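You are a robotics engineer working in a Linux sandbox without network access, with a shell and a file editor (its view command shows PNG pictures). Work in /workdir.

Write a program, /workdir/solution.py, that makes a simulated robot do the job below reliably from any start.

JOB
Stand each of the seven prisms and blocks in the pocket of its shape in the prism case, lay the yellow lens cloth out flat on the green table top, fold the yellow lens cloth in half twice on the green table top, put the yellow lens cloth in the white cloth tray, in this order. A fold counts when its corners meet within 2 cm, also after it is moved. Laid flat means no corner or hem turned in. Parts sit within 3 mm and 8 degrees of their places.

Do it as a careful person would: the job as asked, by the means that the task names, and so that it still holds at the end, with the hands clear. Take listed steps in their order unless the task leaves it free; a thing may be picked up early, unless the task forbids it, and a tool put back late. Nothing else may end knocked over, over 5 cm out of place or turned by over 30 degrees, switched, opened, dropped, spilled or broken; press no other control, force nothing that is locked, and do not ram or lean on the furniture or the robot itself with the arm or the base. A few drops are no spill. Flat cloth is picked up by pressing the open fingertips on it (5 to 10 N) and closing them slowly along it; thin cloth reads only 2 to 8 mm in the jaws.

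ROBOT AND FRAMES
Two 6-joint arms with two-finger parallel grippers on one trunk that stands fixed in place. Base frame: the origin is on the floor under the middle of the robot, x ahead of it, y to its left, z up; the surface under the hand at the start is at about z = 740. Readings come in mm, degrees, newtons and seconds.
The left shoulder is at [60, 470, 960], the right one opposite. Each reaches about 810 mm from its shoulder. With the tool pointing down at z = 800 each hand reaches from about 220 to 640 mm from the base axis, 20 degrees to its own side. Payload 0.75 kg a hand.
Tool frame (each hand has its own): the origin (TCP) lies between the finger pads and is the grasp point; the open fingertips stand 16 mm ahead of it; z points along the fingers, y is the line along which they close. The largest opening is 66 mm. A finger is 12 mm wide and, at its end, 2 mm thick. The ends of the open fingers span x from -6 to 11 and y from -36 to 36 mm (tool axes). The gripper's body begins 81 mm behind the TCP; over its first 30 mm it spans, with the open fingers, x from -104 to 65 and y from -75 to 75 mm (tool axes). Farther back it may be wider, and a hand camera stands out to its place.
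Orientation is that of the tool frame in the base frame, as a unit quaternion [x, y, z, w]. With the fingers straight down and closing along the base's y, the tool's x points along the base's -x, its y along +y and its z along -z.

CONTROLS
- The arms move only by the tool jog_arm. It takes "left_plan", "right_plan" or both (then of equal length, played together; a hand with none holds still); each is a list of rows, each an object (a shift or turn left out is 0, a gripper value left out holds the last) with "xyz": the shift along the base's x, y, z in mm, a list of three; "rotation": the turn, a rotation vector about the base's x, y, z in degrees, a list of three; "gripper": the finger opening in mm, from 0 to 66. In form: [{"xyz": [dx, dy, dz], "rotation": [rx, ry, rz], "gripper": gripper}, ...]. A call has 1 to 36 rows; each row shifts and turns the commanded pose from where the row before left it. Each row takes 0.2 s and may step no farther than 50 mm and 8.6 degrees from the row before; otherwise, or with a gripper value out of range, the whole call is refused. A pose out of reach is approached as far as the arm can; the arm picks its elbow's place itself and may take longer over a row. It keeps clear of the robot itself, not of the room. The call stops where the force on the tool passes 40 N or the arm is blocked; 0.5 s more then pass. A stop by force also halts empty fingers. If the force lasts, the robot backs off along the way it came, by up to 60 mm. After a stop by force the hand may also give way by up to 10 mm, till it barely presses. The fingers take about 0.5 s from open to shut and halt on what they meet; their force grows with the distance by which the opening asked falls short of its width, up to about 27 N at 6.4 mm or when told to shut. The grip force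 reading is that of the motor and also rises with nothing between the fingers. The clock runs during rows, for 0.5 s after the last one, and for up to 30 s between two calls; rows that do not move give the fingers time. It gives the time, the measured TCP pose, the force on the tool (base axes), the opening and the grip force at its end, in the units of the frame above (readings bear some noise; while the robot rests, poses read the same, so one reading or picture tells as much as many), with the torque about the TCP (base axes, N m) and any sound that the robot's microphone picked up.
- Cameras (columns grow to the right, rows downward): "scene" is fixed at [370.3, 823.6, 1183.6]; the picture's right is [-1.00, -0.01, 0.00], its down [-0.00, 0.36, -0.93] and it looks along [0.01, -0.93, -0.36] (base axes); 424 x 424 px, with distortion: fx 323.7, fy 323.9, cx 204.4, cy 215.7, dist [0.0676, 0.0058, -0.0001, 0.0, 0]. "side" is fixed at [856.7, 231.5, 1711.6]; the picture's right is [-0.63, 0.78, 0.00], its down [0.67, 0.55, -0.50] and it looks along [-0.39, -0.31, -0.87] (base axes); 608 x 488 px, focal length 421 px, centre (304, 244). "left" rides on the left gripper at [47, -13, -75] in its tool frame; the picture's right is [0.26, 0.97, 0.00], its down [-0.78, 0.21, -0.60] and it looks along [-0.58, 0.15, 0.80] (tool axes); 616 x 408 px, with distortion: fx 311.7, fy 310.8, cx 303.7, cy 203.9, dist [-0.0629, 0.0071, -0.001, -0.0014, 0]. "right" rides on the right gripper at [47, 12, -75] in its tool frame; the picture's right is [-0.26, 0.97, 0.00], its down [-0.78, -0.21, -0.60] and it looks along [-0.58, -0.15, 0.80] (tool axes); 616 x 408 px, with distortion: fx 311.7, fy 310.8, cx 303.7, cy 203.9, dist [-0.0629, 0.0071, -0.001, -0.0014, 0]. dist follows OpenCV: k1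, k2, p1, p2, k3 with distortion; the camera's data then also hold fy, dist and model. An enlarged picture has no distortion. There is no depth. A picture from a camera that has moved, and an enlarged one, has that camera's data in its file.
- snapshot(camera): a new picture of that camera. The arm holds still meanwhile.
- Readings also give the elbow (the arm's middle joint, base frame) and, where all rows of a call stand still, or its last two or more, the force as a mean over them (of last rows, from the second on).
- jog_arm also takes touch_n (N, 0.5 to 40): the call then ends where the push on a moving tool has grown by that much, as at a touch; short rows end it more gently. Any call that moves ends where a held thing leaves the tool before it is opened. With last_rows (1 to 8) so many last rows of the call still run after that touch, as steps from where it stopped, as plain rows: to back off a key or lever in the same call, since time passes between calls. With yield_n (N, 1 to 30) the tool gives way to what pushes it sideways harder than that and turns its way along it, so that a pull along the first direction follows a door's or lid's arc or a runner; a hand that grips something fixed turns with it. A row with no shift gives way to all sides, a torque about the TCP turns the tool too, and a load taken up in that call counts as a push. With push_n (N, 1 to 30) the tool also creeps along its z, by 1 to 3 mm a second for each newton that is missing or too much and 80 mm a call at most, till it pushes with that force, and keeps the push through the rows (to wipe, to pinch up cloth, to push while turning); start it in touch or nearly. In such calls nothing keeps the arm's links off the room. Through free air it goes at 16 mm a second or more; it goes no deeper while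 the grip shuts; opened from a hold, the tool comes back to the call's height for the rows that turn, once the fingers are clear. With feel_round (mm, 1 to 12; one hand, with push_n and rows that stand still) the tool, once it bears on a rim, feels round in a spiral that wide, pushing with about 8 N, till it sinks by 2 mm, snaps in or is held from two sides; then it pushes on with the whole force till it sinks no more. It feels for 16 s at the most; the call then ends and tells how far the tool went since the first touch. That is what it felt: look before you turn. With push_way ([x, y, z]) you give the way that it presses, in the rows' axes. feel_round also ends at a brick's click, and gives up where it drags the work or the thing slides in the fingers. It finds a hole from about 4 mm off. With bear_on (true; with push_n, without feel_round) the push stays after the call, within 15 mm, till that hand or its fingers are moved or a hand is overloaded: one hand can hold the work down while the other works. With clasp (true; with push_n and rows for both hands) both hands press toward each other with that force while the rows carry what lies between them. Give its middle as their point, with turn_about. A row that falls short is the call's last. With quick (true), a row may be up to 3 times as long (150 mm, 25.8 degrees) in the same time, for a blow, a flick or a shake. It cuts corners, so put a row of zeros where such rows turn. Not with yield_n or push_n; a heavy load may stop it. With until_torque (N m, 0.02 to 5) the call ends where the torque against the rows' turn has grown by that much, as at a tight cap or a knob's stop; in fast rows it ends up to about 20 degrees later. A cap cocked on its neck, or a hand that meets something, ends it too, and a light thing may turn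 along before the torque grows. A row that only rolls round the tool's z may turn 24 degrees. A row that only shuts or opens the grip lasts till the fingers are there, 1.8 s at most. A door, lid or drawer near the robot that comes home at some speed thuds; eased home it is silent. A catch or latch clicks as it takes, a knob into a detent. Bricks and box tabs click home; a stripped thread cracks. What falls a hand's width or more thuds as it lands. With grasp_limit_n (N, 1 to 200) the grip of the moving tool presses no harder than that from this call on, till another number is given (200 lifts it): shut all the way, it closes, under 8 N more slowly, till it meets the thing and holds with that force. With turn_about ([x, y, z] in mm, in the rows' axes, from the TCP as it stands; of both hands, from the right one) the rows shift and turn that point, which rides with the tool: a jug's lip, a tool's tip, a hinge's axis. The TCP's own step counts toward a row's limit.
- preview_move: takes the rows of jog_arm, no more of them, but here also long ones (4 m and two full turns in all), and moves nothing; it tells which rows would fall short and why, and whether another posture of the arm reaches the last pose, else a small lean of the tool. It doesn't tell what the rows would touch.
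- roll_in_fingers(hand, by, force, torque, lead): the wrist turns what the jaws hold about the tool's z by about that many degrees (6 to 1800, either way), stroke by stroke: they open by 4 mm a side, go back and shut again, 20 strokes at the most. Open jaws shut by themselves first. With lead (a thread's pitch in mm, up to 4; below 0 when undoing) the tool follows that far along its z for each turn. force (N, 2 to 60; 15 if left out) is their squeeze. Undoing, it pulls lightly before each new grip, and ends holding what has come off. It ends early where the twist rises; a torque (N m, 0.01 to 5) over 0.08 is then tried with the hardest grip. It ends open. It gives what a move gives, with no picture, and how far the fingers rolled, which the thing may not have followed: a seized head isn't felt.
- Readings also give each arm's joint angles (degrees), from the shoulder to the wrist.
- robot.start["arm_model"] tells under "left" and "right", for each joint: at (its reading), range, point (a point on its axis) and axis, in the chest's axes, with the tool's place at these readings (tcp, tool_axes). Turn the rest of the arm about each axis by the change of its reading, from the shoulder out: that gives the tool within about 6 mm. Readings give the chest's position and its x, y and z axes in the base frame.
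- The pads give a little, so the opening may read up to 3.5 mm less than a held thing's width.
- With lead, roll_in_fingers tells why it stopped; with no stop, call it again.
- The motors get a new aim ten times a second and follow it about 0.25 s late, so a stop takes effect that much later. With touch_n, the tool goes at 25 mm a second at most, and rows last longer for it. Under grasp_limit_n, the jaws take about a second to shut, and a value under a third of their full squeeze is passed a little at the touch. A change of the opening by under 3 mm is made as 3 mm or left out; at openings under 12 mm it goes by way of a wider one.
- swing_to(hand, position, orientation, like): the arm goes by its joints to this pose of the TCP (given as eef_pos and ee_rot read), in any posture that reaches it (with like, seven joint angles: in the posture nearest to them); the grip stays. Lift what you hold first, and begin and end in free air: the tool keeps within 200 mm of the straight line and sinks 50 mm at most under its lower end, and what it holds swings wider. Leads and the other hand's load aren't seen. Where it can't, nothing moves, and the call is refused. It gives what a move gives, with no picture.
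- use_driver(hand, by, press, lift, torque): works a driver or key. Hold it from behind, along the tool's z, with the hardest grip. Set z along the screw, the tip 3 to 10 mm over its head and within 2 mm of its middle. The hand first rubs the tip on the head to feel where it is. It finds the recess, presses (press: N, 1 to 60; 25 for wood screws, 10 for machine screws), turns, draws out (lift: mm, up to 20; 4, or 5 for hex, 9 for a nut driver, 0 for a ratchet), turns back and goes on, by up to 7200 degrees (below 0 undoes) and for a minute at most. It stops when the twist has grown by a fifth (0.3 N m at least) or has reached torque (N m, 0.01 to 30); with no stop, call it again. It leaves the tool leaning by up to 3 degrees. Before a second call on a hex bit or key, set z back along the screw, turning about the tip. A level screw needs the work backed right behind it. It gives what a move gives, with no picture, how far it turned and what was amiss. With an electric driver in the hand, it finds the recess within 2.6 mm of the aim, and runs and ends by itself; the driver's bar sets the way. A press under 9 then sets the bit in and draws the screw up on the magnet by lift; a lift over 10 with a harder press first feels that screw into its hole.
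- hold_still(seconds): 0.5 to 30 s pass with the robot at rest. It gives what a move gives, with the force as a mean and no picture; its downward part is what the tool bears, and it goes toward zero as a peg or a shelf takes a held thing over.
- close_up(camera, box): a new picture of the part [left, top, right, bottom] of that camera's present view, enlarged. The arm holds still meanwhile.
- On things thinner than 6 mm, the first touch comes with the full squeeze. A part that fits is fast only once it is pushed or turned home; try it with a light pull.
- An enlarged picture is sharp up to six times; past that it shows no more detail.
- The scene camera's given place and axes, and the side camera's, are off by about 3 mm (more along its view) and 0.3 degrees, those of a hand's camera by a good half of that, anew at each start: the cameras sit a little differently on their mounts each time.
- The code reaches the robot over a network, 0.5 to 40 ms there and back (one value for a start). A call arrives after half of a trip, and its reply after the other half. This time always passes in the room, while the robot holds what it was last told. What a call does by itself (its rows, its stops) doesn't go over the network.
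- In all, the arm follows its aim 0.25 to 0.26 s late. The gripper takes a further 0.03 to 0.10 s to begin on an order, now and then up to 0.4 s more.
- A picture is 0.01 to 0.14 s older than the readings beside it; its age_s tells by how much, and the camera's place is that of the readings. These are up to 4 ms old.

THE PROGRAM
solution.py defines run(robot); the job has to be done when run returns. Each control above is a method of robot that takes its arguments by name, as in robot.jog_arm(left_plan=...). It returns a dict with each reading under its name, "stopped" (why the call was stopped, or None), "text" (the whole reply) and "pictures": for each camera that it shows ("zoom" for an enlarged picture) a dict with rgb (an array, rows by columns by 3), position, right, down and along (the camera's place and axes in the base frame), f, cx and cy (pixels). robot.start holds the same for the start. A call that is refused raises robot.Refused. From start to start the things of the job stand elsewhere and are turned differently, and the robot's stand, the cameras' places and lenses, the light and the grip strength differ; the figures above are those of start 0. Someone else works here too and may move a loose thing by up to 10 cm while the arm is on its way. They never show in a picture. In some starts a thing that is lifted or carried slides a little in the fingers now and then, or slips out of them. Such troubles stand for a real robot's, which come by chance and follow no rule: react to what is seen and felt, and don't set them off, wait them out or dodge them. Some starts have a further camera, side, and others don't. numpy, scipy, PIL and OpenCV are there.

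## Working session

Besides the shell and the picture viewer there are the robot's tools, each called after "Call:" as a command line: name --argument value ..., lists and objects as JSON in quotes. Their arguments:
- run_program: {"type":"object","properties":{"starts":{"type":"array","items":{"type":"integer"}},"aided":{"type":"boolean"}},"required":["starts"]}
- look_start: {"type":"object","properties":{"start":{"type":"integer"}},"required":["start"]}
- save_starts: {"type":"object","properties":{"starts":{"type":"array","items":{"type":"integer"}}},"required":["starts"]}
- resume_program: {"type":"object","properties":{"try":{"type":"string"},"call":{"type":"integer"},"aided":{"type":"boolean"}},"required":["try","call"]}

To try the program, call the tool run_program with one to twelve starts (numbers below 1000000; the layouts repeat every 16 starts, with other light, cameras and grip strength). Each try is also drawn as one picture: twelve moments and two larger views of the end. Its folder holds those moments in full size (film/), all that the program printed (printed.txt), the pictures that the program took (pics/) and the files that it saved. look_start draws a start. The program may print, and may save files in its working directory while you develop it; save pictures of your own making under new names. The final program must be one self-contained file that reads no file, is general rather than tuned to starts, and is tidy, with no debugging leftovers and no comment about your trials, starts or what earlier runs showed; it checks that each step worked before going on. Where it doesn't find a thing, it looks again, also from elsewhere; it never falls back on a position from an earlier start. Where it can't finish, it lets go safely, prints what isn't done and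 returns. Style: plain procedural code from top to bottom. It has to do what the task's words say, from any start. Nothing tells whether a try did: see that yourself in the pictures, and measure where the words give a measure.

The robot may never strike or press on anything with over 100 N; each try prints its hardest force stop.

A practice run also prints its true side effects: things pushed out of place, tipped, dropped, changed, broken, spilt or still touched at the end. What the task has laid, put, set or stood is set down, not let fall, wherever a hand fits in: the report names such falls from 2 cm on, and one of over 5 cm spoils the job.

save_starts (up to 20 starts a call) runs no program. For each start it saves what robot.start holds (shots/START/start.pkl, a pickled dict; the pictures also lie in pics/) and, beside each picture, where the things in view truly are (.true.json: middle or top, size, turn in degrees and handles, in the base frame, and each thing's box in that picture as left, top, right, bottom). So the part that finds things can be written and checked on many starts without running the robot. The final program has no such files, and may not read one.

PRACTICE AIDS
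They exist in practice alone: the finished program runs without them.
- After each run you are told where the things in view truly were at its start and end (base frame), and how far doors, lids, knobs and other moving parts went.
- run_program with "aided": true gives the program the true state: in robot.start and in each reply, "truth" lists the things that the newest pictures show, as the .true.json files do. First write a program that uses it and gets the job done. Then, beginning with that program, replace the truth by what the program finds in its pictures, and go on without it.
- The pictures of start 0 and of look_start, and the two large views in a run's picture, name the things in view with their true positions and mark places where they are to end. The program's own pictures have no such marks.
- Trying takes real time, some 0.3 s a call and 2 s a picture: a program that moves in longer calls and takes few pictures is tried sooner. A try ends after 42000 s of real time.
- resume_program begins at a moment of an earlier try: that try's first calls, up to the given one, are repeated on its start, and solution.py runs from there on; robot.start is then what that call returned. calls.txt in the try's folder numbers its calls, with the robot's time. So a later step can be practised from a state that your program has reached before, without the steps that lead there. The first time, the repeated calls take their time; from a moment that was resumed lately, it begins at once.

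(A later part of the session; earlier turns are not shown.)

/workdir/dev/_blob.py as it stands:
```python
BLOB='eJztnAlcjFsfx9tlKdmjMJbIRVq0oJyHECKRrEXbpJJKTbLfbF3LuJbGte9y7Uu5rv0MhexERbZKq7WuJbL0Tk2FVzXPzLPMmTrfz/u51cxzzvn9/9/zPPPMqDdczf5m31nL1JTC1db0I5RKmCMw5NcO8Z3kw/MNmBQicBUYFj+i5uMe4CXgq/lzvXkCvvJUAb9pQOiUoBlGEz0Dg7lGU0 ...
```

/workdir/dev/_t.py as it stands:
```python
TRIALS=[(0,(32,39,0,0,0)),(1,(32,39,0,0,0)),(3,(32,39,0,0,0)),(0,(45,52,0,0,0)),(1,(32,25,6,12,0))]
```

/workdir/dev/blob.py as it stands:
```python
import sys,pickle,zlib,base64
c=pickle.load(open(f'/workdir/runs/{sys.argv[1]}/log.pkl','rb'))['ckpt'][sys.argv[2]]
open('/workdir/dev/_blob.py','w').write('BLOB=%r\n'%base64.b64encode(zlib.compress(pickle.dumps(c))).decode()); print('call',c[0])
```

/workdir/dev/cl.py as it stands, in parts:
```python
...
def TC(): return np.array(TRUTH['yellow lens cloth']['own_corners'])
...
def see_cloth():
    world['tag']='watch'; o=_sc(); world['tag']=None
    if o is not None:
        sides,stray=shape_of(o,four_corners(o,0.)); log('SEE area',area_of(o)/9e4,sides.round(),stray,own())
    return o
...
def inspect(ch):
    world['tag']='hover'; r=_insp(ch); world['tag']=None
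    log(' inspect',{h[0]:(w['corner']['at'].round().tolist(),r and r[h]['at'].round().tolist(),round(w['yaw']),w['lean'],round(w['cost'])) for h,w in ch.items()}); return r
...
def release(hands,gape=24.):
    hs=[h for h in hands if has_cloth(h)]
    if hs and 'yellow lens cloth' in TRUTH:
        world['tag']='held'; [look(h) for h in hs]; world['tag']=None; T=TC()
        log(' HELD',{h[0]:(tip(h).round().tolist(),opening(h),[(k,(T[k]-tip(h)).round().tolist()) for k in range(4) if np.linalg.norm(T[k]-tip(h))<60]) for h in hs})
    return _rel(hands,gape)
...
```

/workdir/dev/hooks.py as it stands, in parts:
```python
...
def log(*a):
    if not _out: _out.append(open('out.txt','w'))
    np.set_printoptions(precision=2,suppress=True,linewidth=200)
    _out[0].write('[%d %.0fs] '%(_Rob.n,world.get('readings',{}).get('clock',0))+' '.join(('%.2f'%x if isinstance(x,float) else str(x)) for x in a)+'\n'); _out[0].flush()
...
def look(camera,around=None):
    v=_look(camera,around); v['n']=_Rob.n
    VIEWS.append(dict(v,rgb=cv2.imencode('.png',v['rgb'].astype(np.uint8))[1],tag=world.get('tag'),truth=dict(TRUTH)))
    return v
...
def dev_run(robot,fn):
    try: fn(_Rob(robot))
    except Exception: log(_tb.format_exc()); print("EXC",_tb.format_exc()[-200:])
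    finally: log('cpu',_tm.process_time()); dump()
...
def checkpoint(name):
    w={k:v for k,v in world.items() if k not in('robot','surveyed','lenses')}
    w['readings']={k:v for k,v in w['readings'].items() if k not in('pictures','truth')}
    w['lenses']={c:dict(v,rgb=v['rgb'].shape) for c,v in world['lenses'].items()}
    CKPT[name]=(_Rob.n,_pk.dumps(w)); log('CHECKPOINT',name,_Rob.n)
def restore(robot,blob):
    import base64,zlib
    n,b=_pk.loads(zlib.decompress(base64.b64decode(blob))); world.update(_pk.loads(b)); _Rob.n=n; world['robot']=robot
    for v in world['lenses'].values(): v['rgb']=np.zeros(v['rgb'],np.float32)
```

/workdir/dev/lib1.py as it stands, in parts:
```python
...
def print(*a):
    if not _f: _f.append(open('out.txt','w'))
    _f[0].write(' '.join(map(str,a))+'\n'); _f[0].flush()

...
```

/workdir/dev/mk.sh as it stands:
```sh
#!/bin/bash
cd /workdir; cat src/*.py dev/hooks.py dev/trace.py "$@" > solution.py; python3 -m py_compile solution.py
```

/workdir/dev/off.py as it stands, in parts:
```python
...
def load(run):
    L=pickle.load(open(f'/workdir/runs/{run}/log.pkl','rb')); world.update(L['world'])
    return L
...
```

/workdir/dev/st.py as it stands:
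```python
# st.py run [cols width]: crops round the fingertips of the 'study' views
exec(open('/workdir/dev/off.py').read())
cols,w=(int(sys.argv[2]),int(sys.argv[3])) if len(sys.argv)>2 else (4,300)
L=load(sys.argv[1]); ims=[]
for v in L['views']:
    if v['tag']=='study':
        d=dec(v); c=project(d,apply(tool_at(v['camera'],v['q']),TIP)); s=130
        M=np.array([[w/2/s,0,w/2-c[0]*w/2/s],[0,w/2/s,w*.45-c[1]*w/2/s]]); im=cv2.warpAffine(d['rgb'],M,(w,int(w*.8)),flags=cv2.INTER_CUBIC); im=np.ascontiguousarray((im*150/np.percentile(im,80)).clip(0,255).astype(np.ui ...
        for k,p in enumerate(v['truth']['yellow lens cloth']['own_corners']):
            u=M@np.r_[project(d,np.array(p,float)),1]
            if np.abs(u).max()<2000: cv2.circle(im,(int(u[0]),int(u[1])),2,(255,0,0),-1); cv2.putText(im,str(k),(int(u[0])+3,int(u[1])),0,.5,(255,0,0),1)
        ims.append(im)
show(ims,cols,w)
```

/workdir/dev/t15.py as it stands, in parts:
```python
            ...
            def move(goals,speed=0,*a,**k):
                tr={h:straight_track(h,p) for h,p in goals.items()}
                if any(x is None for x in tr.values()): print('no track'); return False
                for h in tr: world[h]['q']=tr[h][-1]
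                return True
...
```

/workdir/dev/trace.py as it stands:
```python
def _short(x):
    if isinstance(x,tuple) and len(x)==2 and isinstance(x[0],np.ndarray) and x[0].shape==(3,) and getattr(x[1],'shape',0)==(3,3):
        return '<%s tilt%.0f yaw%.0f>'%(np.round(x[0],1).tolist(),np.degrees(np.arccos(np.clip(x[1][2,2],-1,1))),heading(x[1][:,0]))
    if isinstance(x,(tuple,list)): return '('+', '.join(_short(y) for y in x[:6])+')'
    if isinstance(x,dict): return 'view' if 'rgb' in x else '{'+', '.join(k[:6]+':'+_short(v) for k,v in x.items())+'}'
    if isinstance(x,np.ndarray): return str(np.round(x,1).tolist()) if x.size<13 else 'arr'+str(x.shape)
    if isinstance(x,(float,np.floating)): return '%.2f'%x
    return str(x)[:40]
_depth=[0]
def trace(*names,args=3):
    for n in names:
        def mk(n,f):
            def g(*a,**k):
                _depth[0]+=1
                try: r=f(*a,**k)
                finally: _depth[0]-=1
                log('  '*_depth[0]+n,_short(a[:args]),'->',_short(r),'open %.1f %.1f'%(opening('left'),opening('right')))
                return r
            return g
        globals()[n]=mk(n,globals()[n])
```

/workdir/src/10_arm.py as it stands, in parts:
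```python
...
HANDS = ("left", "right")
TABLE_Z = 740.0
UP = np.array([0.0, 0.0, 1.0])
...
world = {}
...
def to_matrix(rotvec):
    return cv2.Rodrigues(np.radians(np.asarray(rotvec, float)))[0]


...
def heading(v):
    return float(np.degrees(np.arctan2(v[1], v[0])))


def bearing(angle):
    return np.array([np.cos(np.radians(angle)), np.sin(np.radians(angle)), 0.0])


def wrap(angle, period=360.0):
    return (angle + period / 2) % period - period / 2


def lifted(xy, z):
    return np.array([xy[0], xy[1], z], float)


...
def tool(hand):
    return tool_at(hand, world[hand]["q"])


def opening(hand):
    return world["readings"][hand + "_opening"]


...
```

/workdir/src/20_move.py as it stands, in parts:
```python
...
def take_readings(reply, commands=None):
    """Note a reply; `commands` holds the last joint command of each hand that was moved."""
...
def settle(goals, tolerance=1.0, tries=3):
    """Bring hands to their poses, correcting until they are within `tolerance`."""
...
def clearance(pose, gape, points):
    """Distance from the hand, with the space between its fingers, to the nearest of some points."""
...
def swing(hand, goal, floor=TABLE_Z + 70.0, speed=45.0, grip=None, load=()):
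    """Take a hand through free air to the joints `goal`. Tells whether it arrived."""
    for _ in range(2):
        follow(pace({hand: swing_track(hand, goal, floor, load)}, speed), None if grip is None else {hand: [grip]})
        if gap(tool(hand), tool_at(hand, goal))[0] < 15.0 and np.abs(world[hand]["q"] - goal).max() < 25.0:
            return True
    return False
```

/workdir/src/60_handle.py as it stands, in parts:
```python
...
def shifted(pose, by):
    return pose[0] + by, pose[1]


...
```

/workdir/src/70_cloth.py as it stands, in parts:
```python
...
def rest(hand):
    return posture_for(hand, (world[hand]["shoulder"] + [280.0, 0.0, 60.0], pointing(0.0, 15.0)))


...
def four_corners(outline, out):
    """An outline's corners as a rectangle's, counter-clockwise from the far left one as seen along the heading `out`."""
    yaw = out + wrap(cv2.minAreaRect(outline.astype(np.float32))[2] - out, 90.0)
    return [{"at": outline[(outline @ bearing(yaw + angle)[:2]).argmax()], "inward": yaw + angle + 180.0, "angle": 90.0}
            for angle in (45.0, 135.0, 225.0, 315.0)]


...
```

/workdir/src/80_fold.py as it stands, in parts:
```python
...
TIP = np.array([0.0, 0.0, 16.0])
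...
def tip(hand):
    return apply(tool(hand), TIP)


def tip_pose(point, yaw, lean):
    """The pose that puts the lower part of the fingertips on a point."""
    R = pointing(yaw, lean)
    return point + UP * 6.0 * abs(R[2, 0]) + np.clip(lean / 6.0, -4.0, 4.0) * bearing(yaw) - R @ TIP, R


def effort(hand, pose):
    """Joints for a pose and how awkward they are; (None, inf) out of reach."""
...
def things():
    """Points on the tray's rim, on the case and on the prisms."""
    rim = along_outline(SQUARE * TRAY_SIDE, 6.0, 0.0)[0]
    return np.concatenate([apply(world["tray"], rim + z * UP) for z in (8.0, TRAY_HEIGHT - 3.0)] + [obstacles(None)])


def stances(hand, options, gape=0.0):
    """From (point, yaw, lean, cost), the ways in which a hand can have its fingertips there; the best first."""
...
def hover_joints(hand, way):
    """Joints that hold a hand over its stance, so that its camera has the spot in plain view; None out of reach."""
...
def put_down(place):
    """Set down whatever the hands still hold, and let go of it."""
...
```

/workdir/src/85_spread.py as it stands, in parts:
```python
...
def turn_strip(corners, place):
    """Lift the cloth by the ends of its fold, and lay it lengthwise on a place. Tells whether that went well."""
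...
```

View /workdir/v/a.png

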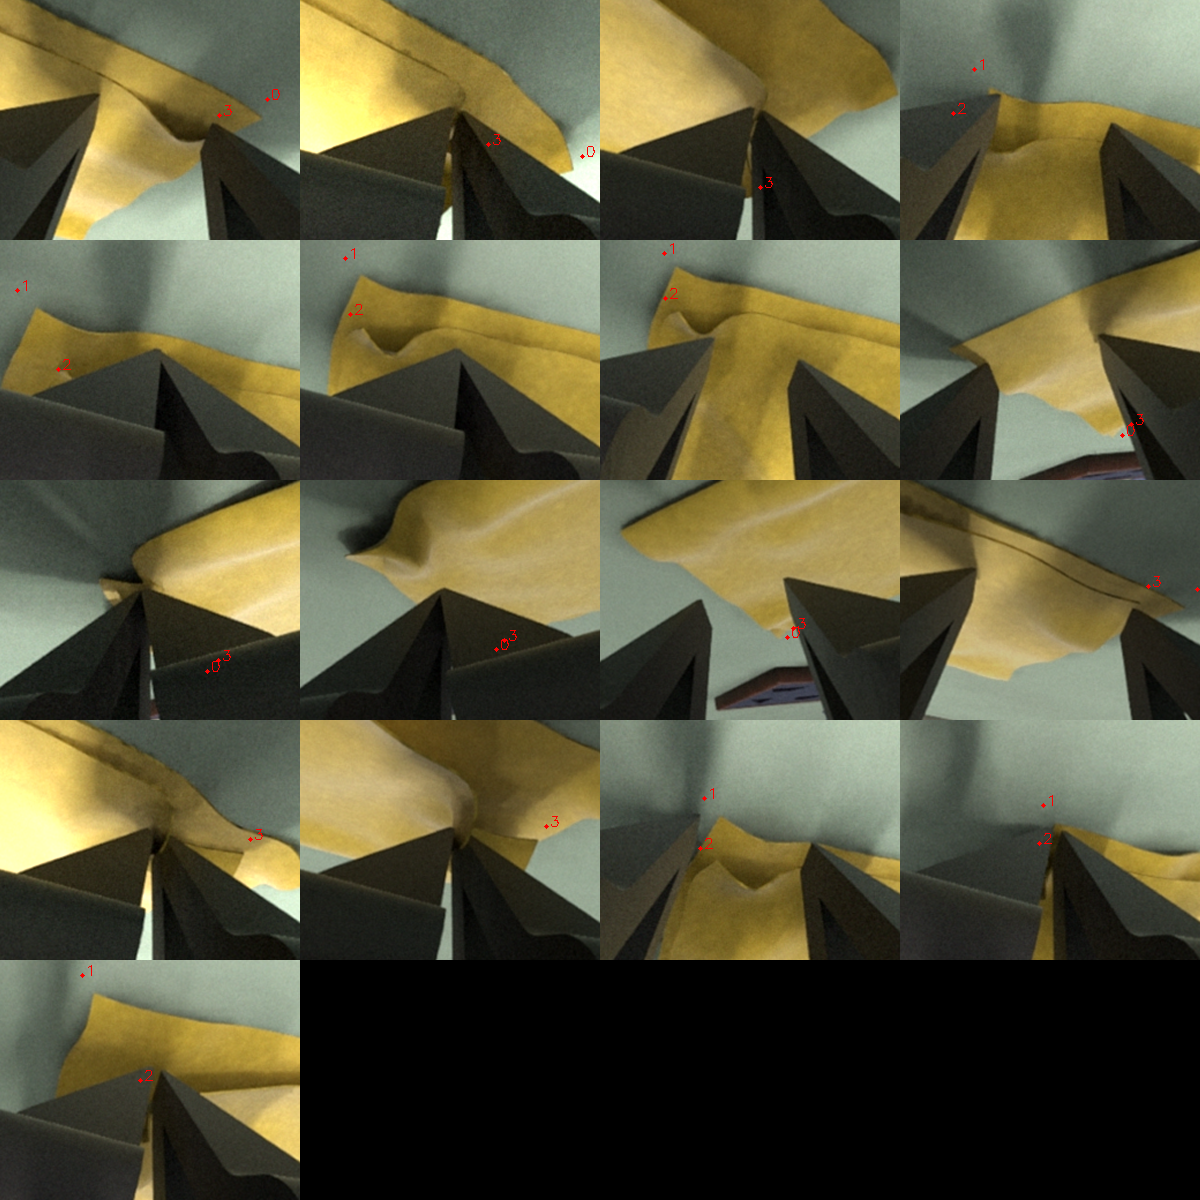

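```bash
cd /workdir && grep SEE runs/032_start1/out.txt | cut -c1-200; cat > dev/e32.py <<'E'
# pinch study 2: free geometry. off: closing heading minus inward; (a,b): middle along inward / to its left; 
def trial(hand,corner,off=0,a=9,b=0,gape=32,roll=0.,roll2=None,lean=0,push=7.,n=8,along=0.,slide=0.,flip=0):
    other=HANDS[hand=='left']; swing(other,rest(other)); closing=corner['inward']+off
    opts=[(lifted(corner['at'],TABLE_Z),wrap(closing+s),lean,0.) for s in ((-90,90) if not lean else (-90,90))]
    way=stances(hand,opts)[flip]; way['corner']=corner; way['hover']=hover_joints(hand,way); c=inspect({hand:way})[hand]
    pt=lifted(c['at'],TABLE_Z)+a*bearing(c['inward'])+b*bearing(c['inward']+90)
    def P(h):
        p,R=tip_pose(pt+h*UP,way['yaw'],lean); Q=to_matrix(roll*bearing(closing-90))@R
        return {hand:(p+(R-Q)@TIP+UP*gape/2*abs(np.sin(np.radians(roll)))-slide*bearing(closing),Q)}
    move({hand:[P(42.)[hand],P(13.)[hand]]},15.,{hand:gape}); settle(P(6.),1.0,3); move({hand:[P(-2.)[hand]]},4.)
    if slide: move({hand:[shifted(P(-2.)[hand],slide*bearing(closing))]},4.)
    g=np.r_[[gape]*3,np.linspace(gape,0,n+1)[1:],0,0]; rl=np.interp(g,[0,gape],[roll if roll2 is None else roll2,roll])
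    rows=[{'gripper':float(x),'xyz':(-along*s/2*bearing(closing)).tolist(),'rotation':(r*bearing(closing-90)).tolist()} for x,s,r in zip(g[1:],np.diff(g),np.diff(rl))]
    world['tag']='study'; look(hand); T0=TC()
    r=take_readings(world['robot'].jog_arm(push_n=push,push_way=[0,0,-1],**{hand+'_plan':rows})); o1=opening(hand); t2=tip(hand)-pt
    F=np.array([bearing(c['inward']),bearing(c['inward']+90),UP])
    take_readings(world['robot'].jog_arm(**{hand+'_plan':[{'gripper':0.}]*3})); look(hand)
    up=shifted(tool(hand),35*UP); move({hand:[up]},10.); settle({hand:up},4.,1); look(hand); T=TC(); t=tip(hand)
    log('TRIAL',hand[0],KW,'drift',(F@t2).round(),'open',o1,opening(hand),'reach'*('reach' in r['text']),'STOP'*bool(r['stopped']),
        [(k,(F@(T0[k]-pt)).round().astype(int).tolist(),(F@(T[k]-t)).round().astype(int).tolist()) for k in range(4) if np.linalg.norm(T[k]-t)<80])
    move({hand:[shifted(tool(hand),-27*UP)]},10.); release([hand]); look(hand); world['tag']=None
def main(robot):
    global KW
    restore(robot,BLOB); C=four_corners(see_cloth(),0.)
    for k,KW in TRIALS:
        hand='left' if k<2 else 'right'; trial(hand,C[k],**KW)
def run(robot): dev_run(robot,main)
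E
echo "TRIALS=[(1,dict(off=90,a=16,gape=56,n=12)),(0,dict(off=90,a=16,gape=56,n=12,lean=25)),(1,dict(off=0,a=12,gape=40,roll=8,along=1)),(3,dict(off=90,a=16,gape=56,n=12,lean=30)),(1,dict(off=90,a=22,gape=66,n=14,push=10))]" > dev/_t.py; dev/mk.sh dev/_blob.py dev/cl.py dev/_t.py dev/e32.py
```

```text
[209 376s] SEE area 0.47 [286. 134. 293. 140.] 7.52 ([[536, 93, 751], [254, 78, 741], [249, 70, 749], [534, 81, 749]], 0.5, 754.0)
[230 408s] SEE area 0.46 [280. 131. 291. 136.] 9.50 ([[547, 96, 749], [273, 89, 741], [268, 82, 749], [538, 90, 745]], 0.49, 754.0)
[250 434s] SEE area 0.46 [284. 138. 293. 136.] 6.73 ([[547, 96, 749], [262, 93, 741], [266, 80, 751], [538, 90, 745]], 0.49, 754.0)
[269 465s] SEE area 0.46 [286. 137. 287. 139.] 5.84 ([[558, 96, 749], [273, 86, 741], [278, 73, 751], [551, 90, 746]], 0.5, 754.0)
[290 493s] SEE area 0.45 [269. 139. 287. 139.] 7.01 ([[568, 104, 749], [300, 101, 741], [302, 91, 749], [557, 100, 742]], 0.5, 755.0)
```

Call:
resume_program --try "031_start1" --call 206 --aided true

```text
start 1: the program ran to its end; ended at 379 s after 4 calls; force stops 0; side effects: none; picture: runs/033_start1/film.png
truly, at the start (base frame, mm): prism case middle [589.0, 359.0, 749.0], turned -54.0 degrees; triangular prism middle [312.0, 317.0, 761.0], turned -65.0 degrees; half round block middle [307.0, 475.0, 761.0], turned -98.0 degrees; right angle prism middle [387.0, 527.0, 761.0], turned 12.0 degrees; oblong block middle [303.0, 395.0, 761.0], turned -10.0 degrees; round rod lens middle [398.0, 250.0, 755.0], turned 97.0 degrees; splitter cube middle [365.0, 428.0, 761.0], turned -70.0 degrees; trapezoid prism middle [383.0, 337.0, 761.0], turned 130.0 degrees; yellow lens cloth middle [562.0, -253.0, 755.0],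 its own corners [[566.0, -176.0, 741.0], [595.0, -231.0, 742.0], [619.0, -382.0, 741.0], [512.0, -257.0, 745.0]], 23% lying open; green table top top [635.0, 350.0, 740.0], turned -90.0 degrees; white cloth tray inside top [383.0, -244.0, 743.0], turned -106.0 degrees; white cloth tray middle [383.0, -244.0, 752.0], turned -106.0 degrees; black pad middle [335.0, 400.0, 743.0], turned -90.0 degrees
truly, at the end (base frame, mm): prism case middle [589.0, 359.0, 749.0], turned -54.0 degrees; triangular prism middle [312.0, 317.0, 761.0], turned -65.0 degrees; half round block middle [307.0, 475.0, 761.0], turned -98.0 degrees; right angle prism middle [387.0, 527.0, 761.0], turned 12.0 degrees; oblong block middle [303.0, 395.0, 761.0], turned -10.0 degrees; round rod lens middle [398.0, 250.0, 755.0], turned 97.0 degrees; splitter cube middle [365.0, 428.0, 761.0], turned -70.0 degrees; trapezoid prism middle [383.0, 337.0, 761.0], turned 130.0 degrees; yellow lens cloth middle [393.0, 15.0, 742.0], its own corners [[536.0, 93.0, 751.0], [254.0, 78.0, 741.0], [249.0, 70.0, 749.0], [534.0, 81.0, 749.0]], 50% lying open; green table top top [635.0, 350.0, 740.0], turned -90.0 degrees; white cloth tray inside top [383.0, -244.0, 743.0], turned -106.0 degrees; white cloth tray middle [383.0, -244.0, 752.0], turned -106.0 degrees
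EXC  in trial
    way=stances(hand,opts)[flip]; way['corner']=corner; way['hover']=hover_joints(hand,way); c=inspect({hand:way})[hand]
        ~~~~~~~~~~~~~~~~~~^^^^^^
IndexError: list index out of range
```

```bash
cd /workdir && R=$(ls -d runs/*_start1 | tail -1 | cut -d/ -f2); grep -E "TRIAL|Error|SEE" runs/$R/out.txt | cut -c1-330; python3 dev/st.py $R 4 280
```

```text
[209 376s] SEE area 0.47 [287. 132. 293. 140.] 8.82 ([[536, 93, 751], [254, 78, 741], [249, 70, 749], [534, 81, 749]], 0.5, 754.0)
IndexError: list index out of rangeTraceback (most recent call last):
  File "/workdir/dev/st.py", line 13, in <module>
    show(ims,cols,w)
    ~~~~^^^^^^^^^^^^
  File "<string>", line 13, in show
IndexError: list index out of range
```

View /workdir/v/a.png

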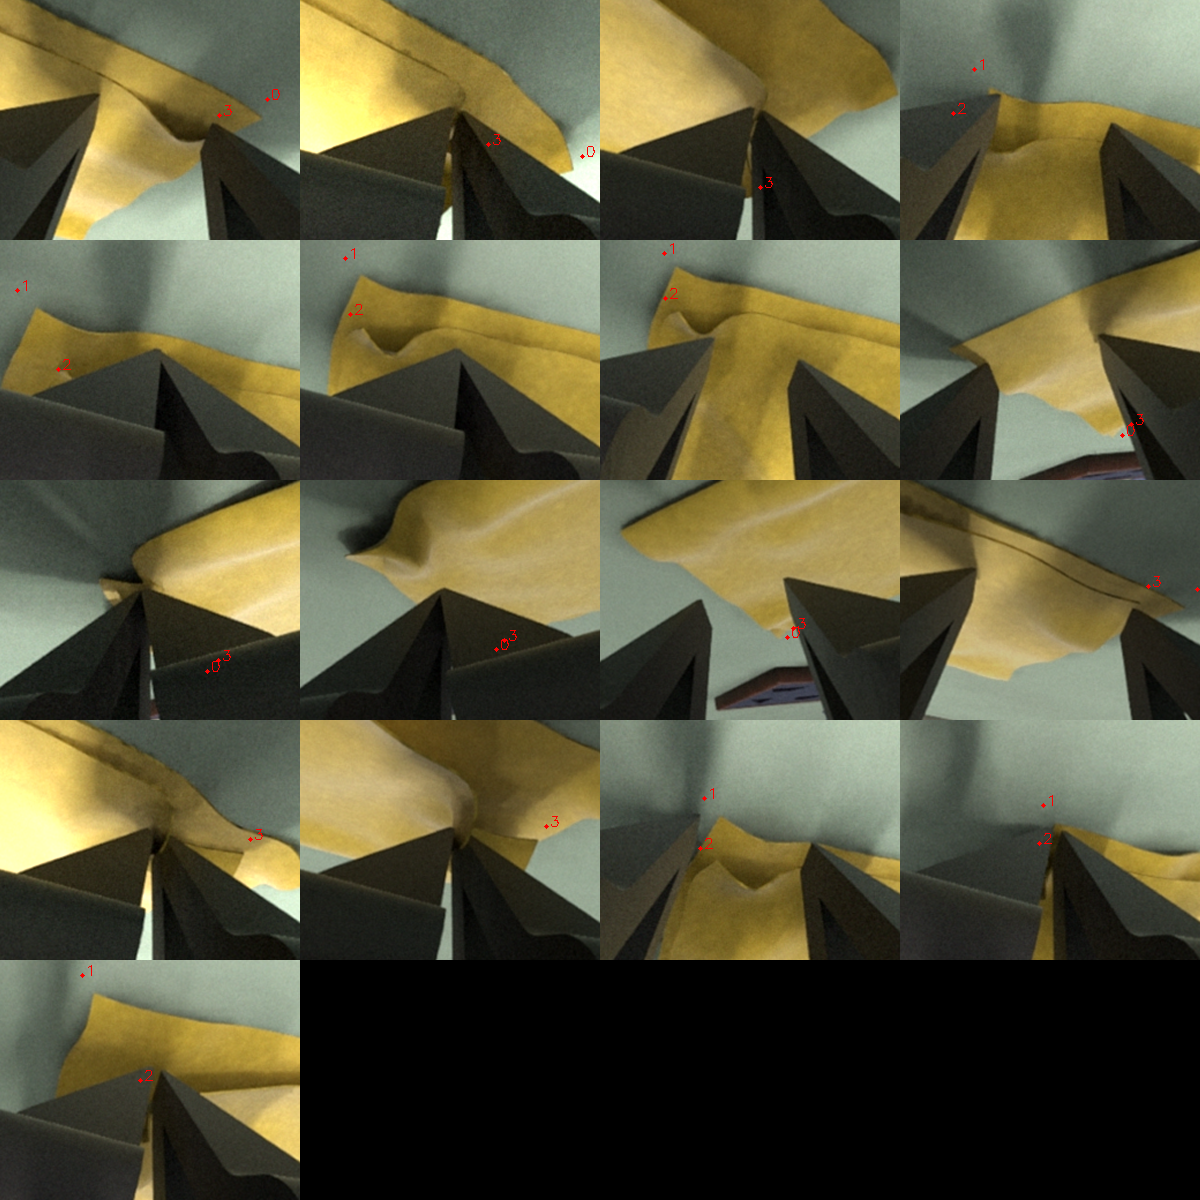

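```bash
cd /workdir && grep -n "def obstacles" -A16 src/60_handle.py; grep -n "PLATFORM\|BASE_" src/*.py | head; python3 - <<'E'
exec(open('/workdir/dev/off.py').read())
L=load('031_start1')
for yaw in (-45,135,-90,90):
  for x in (252,275,300):
    pose=tip_pose(np.array([x,68,740.]),yaw,0); print(yaw,x,effort('left',pose),clearance(pose,0,things()))
E
```

```text
42:def obstacles(but):
43-    """Points on all that stands about, except for the prism `but`."""
44-    poses = dict(world["loose"], **{name: seat(name) for name in world["seated"]})
45-    points = [apply(pose, wire_frame(name, 4.0)[0]) for name, pose in poses.items() if name != but]
46-    lid = grid_on(-CASE_HALF, CASE_HALF + 0.1, 7.0, 0.0).reshape(-1, 3)
47-    return np.concatenate(points + [apply(world["case"], lid), PLATFORM])
48-
49-
50-def across(name, angle, point):
51-    """Middle and width of a prism along a closing direction."""
52-    extent = (OUTLINES[name] - point) @ bearing(angle)[:2]
53-    return lifted(point, 0.0) + bearing(angle) * (extent.max() + extent.min()) / 2, np.ptp(extent)
54-
55-
56-def upright_holds(name):
57-    """Holds on a prism's upper half: (the tool's pose in the prism's frame, width, cost)."""
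58-    for (angle, point, unsteady), side, lean in itertools.product(
src/60_handle.py:7:PLATFORM = np.array([[183.0, y, z] for y in range(-800, 800, 12) for z in range(836, 745, -15)])
src/60_handle.py:47:    return np.concatenate(points + [apply(world["case"], lid), PLATFORM])
-45 252 (array([65.19, 37.31, 96.72, -3.88, 47.97, 20.39]), np.float64(0.38805804502399277)) 0.0
-45 275 (array([62.59, 38.75, 93.78, -3.9 , 49.48, 17.79]), np.float64(0.3895320521956454)) 14.554986772258646
-45 300 (array([59.9 , 40.5 , 90.18, -3.91, 51.32, 15.1 ]), np.float64(0.3908513200385124)) 39.3415854207048
135 252 (array([  65.19,   37.31,   96.7 ,   -3.87,   48.03, -159.61]), np.float64(18.270075077152594)) 0.0
135 275 (array([  62.59,   38.74,   93.76,   -3.89,   49.54, -162.21]), np.float64(19.050881398946945)) 14.554986772258669
135 300 (array([  59.9 ,   40.49,   90.16,   -3.9 ,   51.39, -164.9 ]), np.float64(19.859390928658318)) 23.761353444044367
-90 252 (array([ 65.19,  37.31,  96.72,  -3.87,  47.97, -24.61]), np.float64(0.38707909243662264)) 0.0
-90 275 (array([ 62.59,  38.75,  93.78,  -3.89,  49.48, -27.21]), np.float64(0.38853346873551037)) 15.0
-90 300 (array([ 59.9 ,  40.5 ,  90.18,  -3.9 ,  51.33, -29.9 ]), np.float64(0.3898311456880528)) 40.0
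90 252 (array([ 65.19,  37.31,  96.7 ,  -3.88,  48.03, 155.39]), np.float64(17.005451035483148)) 0.0
90 275 (array([ 62.59,  38.74,  93.76,  -3.9 ,  49.54, 152.79]), np.float64(16.22779621628731)) 15.0
90 300 (array([ 59.9 ,  40.49,  90.16,  -3.91,  51.39, 150.1 ]), np.float64(15.422145661567027)) 40.0
```

```bash
cd /workdir && python3 dev/blob.py 030_start1 fold1 && cat > dev/e30.py <<'E'
ORDER=[0,1,2]
def main(robot):
    restore(robot,BLOB); o=see_cloth()
    place=(np.array([435.,30,740]),np.eye(3))
    log('turn',turn_strip(four_corners(o,heading(world['place'][1][:,0])),place)); put_down(place); world['cloth']=place[0]
    o=see_cloth(); checkpoint('turned'); C=four_corners(o,0.)
    global KW
    for k,KW in TRIALS:
        hand='left' if k<2 else 'right'; trial(hand,C[k],**KW)
def run(robot): dev_run(robot,main)
E
dev/mk.sh dev/_blob.py dev/cl.py dev/_t.py dev/e32.py dev/e30.py
```

```text
call 182
```

Call:
resume_program --try "030_start1" --call 182 --aided true

```text
start 1: the program ran to its end; ended at 405 s after 44 calls; force stops 0; side effects: none; picture: runs/034_start1/film.png
truly, at the start (base frame, mm): prism case middle [589.0, 359.0, 749.0], turned -54.0 degrees; triangular prism middle [312.0, 317.0, 761.0], turned -65.0 degrees; half round block middle [307.0, 475.0, 761.0], turned -98.0 degrees; right angle prism middle [387.0, 527.0, 761.0], turned 12.0 degrees; oblong block middle [303.0, 395.0, 761.0], turned -10.0 degrees; round rod lens middle [398.0, 250.0, 755.0], turned 97.0 degrees; splitter cube middle [365.0, 428.0, 761.0], turned -70.0 degrees; trapezoid prism middle [383.0, 337.0, 761.0], turned 130.0 degrees; yellow lens cloth middle [562.0, -253.0, 755.0], its own corners [[566.0, -176.0, 741.0],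 [595.0, -231.0, 742.0], [619.0, -382.0, 741.0], [512.0, -257.0, 745.0]], 23% lying open; green table top top [635.0, 350.0, 740.0], turned -90.0 degrees; white cloth tray inside top [383.0, -244.0, 743.0], turned -106.0 degrees; white cloth tray middle [383.0, -244.0, 752.0], turned -106.0 degrees; black pad middle [335.0, 400.0, 743.0], turned -90.0 degrees
truly, at the end (base frame, mm): prism case middle [589.0, 359.0, 749.0], turned -54.0 degrees; triangular prism middle [312.0, 317.0, 761.0], turned -65.0 degrees; half round block middle [307.0, 475.0, 761.0], turned -98.0 degrees; right angle prism middle [387.0, 527.0, 761.0], turned 12.0 degrees; oblong block middle [303.0, 395.0, 761.0], turned -10.0 degrees; round rod lens middle [398.0, 250.0, 755.0], turned 97.0 degrees; splitter cube middle [365.0, 428.0, 761.0], turned -70.0 degrees; trapezoid prism middle [383.0, 337.0, 761.0], turned 130.0 degrees; yellow lens cloth middle [425.0, 38.0, 743.0], its own corners [[570.0, 113.0, 748.0], [292.0, 103.0, 741.0], [292.0, 94.0, 755.0], [563.0, 103.0, 750.0]], 49% lying open; green table top top [635.0, 350.0, 740.0], turned -90.0 degrees; white cloth tray inside top [383.0, -244.0, 743.0], turned -106.0 degrees; black pad middle [335.0, 400.0, 743.0], turned -90.0 degrees; white cloth tray middle [383.0, -244.0, 752.0], turned -106.0 degrees
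EXC  in trial
    way=stances(hand,opts)[flip]; way['corner']=corner; way['hover']=hover_joints(hand,way); c=inspect({hand:way})[hand]
        ~~~~~~~~~~~~~~~~~~^^^^^^
IndexError: list index out of range
```

```bash
cd /workdir && R=$(ls -d runs/*_start1 | tail -1 | cut -d/ -f2); grep -E "TRIAL|Error|SEE|CHECK" runs/$R/out.txt | cut -c1-330; python3 dev/st.py $R 4 280
```

```text
[185 335s] SEE area 0.46 [136. 287. 123. 295.] 12.78 ([[287, 227, 752], [260, -48, 741], [262, -54, 757], [294, 225, 755]], 0.5, 757.0)
[207 374s] SEE area 0.46 [284. 134. 295. 127.] 10.98 ([[584, 105, 749], [302, 100, 741], [290, 87, 747], [577, 95, 750]], 0.5, 766.0)
[207 374s] CHECKPOINT turned 207
[220 399s] TRIAL l {'off': 90, 'a': 16, 'gape': 56, 'n': 12} drift [ 6. -2.  1.] open 2.90 2.60   [(1, [-21, 0, 1], [-25, -6, 4]), (2, [-19, -18, 5], [-15, 0, 12])]
IndexError: list index out of range
```

View /workdir/v/a.png

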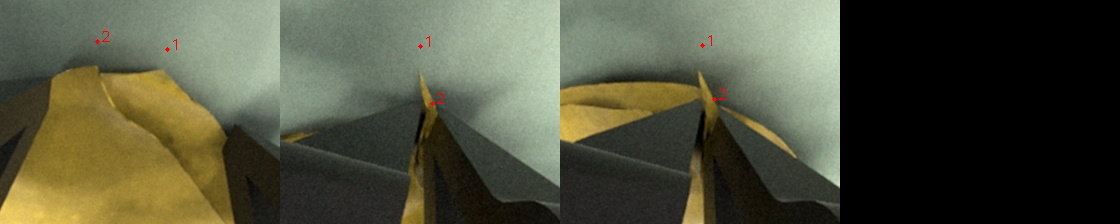

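```bash
cd /workdir && python3 dev/blob.py 034_start1 turned && python3 - <<'E'
s=open('dev/e32.py').read()
s=s.replace("    way=stances(hand,opts)[flip];","    if not stances(hand,opts): return log('TRIAL none',KW)\n    way=stances(hand,opts)[flip];")
s=s.replace("    restore(robot,BLOB); C=four_corners(see_cloth(),0.)\n    for k,KW in TRIALS:\n        hand","    restore(robot,BLOB)\n    for k,KW in TRIALS:\n        C=four_corners(see_cloth(),0.); hand")
open('dev/e32.py','w').write(s)
E
echo "TRIALS=[(1,dict(off=90,a=14,gape=52,n=12,lean=25)),(2,dict(off=90,a=14,gape=52,n=12,lean=20)),(0,dict(off=135,a=14,gape=52,n=12,lean=40)),(1,dict(off=65,a=12,gape=56,n=12,lean=15)),(1,dict(off=90,a=10,gape=44,n=8,lean=0)),(1,dict(off=90,a=14,gape=52,n=10,lean=-20))]" > dev/_t.py; dev/mk.sh dev/_blob.py dev/cl.py dev/_t.py dev/e32.py
```

```text
call 207
```

Call:
resume_program --try "034_start1" --call 207 --aided true

```text
start 1: the program ran to its end; ended at 533 s after 112 calls; force stops 0; side effects: none; picture: runs/035_start1/film.png
truly, at the start (base frame, mm): prism case middle [589.0, 359.0, 749.0], turned -54.0 degrees; triangular prism middle [312.0, 317.0, 761.0], turned -65.0 degrees; half round block middle [307.0, 475.0, 761.0], turned -98.0 degrees; right angle prism middle [387.0, 527.0, 761.0], turned 12.0 degrees; oblong block middle [303.0, 395.0, 761.0], turned -10.0 degrees; round rod lens middle [398.0, 250.0, 755.0], turned 97.0 degrees; splitter cube middle [365.0, 428.0, 761.0], turned -70.0 degrees; trapezoid prism middle [383.0, 337.0, 761.0], turned 130.0 degrees; yellow lens cloth middle [562.0, -253.0, 755.0], its own corners [[566.0, -176.0, 741.0], [595.0, -231.0, 742.0], [619.0, -382.0, 741.0], [512.0, -257.0, 745.0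]], 23% lying open; green table top top [635.0, 350.0, 740.0], turned -90.0 degrees; white cloth tray inside top [383.0, -244.0, 743.0], turned -106.0 degrees; white cloth tray middle [383.0, -244.0, 752.0], turned -106.0 degrees; black pad middle [335.0, 400.0, 743.0], turned -90.0 degrees
truly, at the end (base frame, mm): prism case middle [589.0, 359.0, 749.0], turned -54.0 degrees; triangular prism middle [312.0, 317.0, 761.0], turned -65.0 degrees; half round block middle [307.0, 475.0, 761.0], turned -98.0 degrees; right angle prism middle [387.0, 527.0, 761.0], turned 12.0 degrees; oblong block middle [303.0, 395.0, 761.0], turned -10.0 degrees; round rod lens middle [398.0, 250.0, 755.0], turned 97.0 degrees; splitter cube middle [365.0, 428.0, 761.0], turned -70.0 degrees; trapezoid prism middle [383.0, 337.0, 761.0], turned 130.0 degrees; yellow lens cloth middle [427.0, 51.0, 743.0], its own corners [[564.0, 109.0, 755.0], [299.0, 122.0, 741.0], [296.0, 124.0, 751.0], [569.0, 101.0, 748.0]], 49% lying open; green table top top [635.0, 350.0, 740.0], turned -90.0 degrees; white cloth tray inside top [383.0, -244.0, 743.0], turned -106.0 degrees; black pad middle [335.0, 400.0, 743.0], turned -90.0 degrees; white cloth tray middle [383.0, -244.0, 752.0], turned -106.0 degrees
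```

```bash
cd /workdir && R=$(ls -d runs/*_start1 | tail -1 | cut -d/ -f2); grep -E "TRIAL|Error|SEE|CHECK" runs/$R/out.txt | cut -c1-330; python3 dev/st.py $R 8 200
```

```text
[210 375s] SEE area 0.46 [286. 133. 295. 127.] 10.60 ([[584, 105, 749], [302, 100, 741], [290, 87, 747], [577, 95, 750]], 0.5, 766.0)
[211 378s] TRIAL none {'off': 90, 'a': 14, 'gape': 52, 'n': 12, 'lean': 25}
[214 381s] SEE area 0.46 [285. 134. 294. 126.] 10.48 ([[584, 105, 749], [302, 100, 741], [290, 87, 747], [577, 95, 750]], 0.5, 766.0)
[229 404s] TRIAL r {'off': 90, 'a': 14, 'gape': 52, 'n': 12, 'lean': 20} drift [-4. -5.  4.] open 12.70 2.00  STOP []
[237 416s] SEE area 0.46 [285. 131. 293. 141.] 9.44 ([[573, 106, 749], [293, 87, 741], [281, 69, 747], [567, 95, 750]], 0.5, 755.0)
[252 438s] TRIAL l {'off': 135, 'a': 14, 'gape': 52, 'n': 12, 'lean': 40} drift [ 3. 10.  8.] open 1.70 1.70   [(0, [-22, -3, 9], [2, -3, 2]), (3, [-11, -1, 6], [-15, 4, 2])]
[260 447s] SEE area 0.45 [275. 130. 292. 121.] 17.68 ([[574, 87, 759], [317, 104, 741], [306, 89, 747], [588, 89, 751]], 0.5, 759.0)
[272 471s] TRIAL l {'off': 65, 'a': 12, 'gape': 56, 'n': 12, 'lean': 15} drift [8. 1. 3.] open 2.30 2.20   [(1, [-17, 3, 1], [-26, 9, 2]), (2, [-13, -16, 8], [-11, 2, 10])]
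[280 478s] SEE area 0.45 [257. 139. 295. 138.] 9.34 ([[573, 105, 755], [319, 114, 741], [311, 101, 751], [578, 98, 748]], 0.48, 762.0)
[293 497s] TRIAL l {'off': 90, 'a': 10, 'gape': 44, 'n': 8, 'lean': 0} drift [0. 2. 1.] open 2.20 2.10   [(1, [-21, 2, 1], [-18, 0, 0]), (2, [-11, -11, 3], [-14, -1, 9])]
[301 506s] SEE area 0.45 [263. 133. 294. 136.] 9.80 ([[564, 109, 755], [303, 124, 741], [296, 114, 746], [569, 102, 748]], 0.48, 759.0)
[314 528s] TRIAL l {'off': 90, 'a': 14, 'gape': 52, 'n': 10, 'lean': -20} drift [-3. -3.  1.] open 3.50 2.50   [(1, [-22, -1, 1], [-9, 0, 1]), (2, [-20, -14, 6], [-12, 0, 10])]
```

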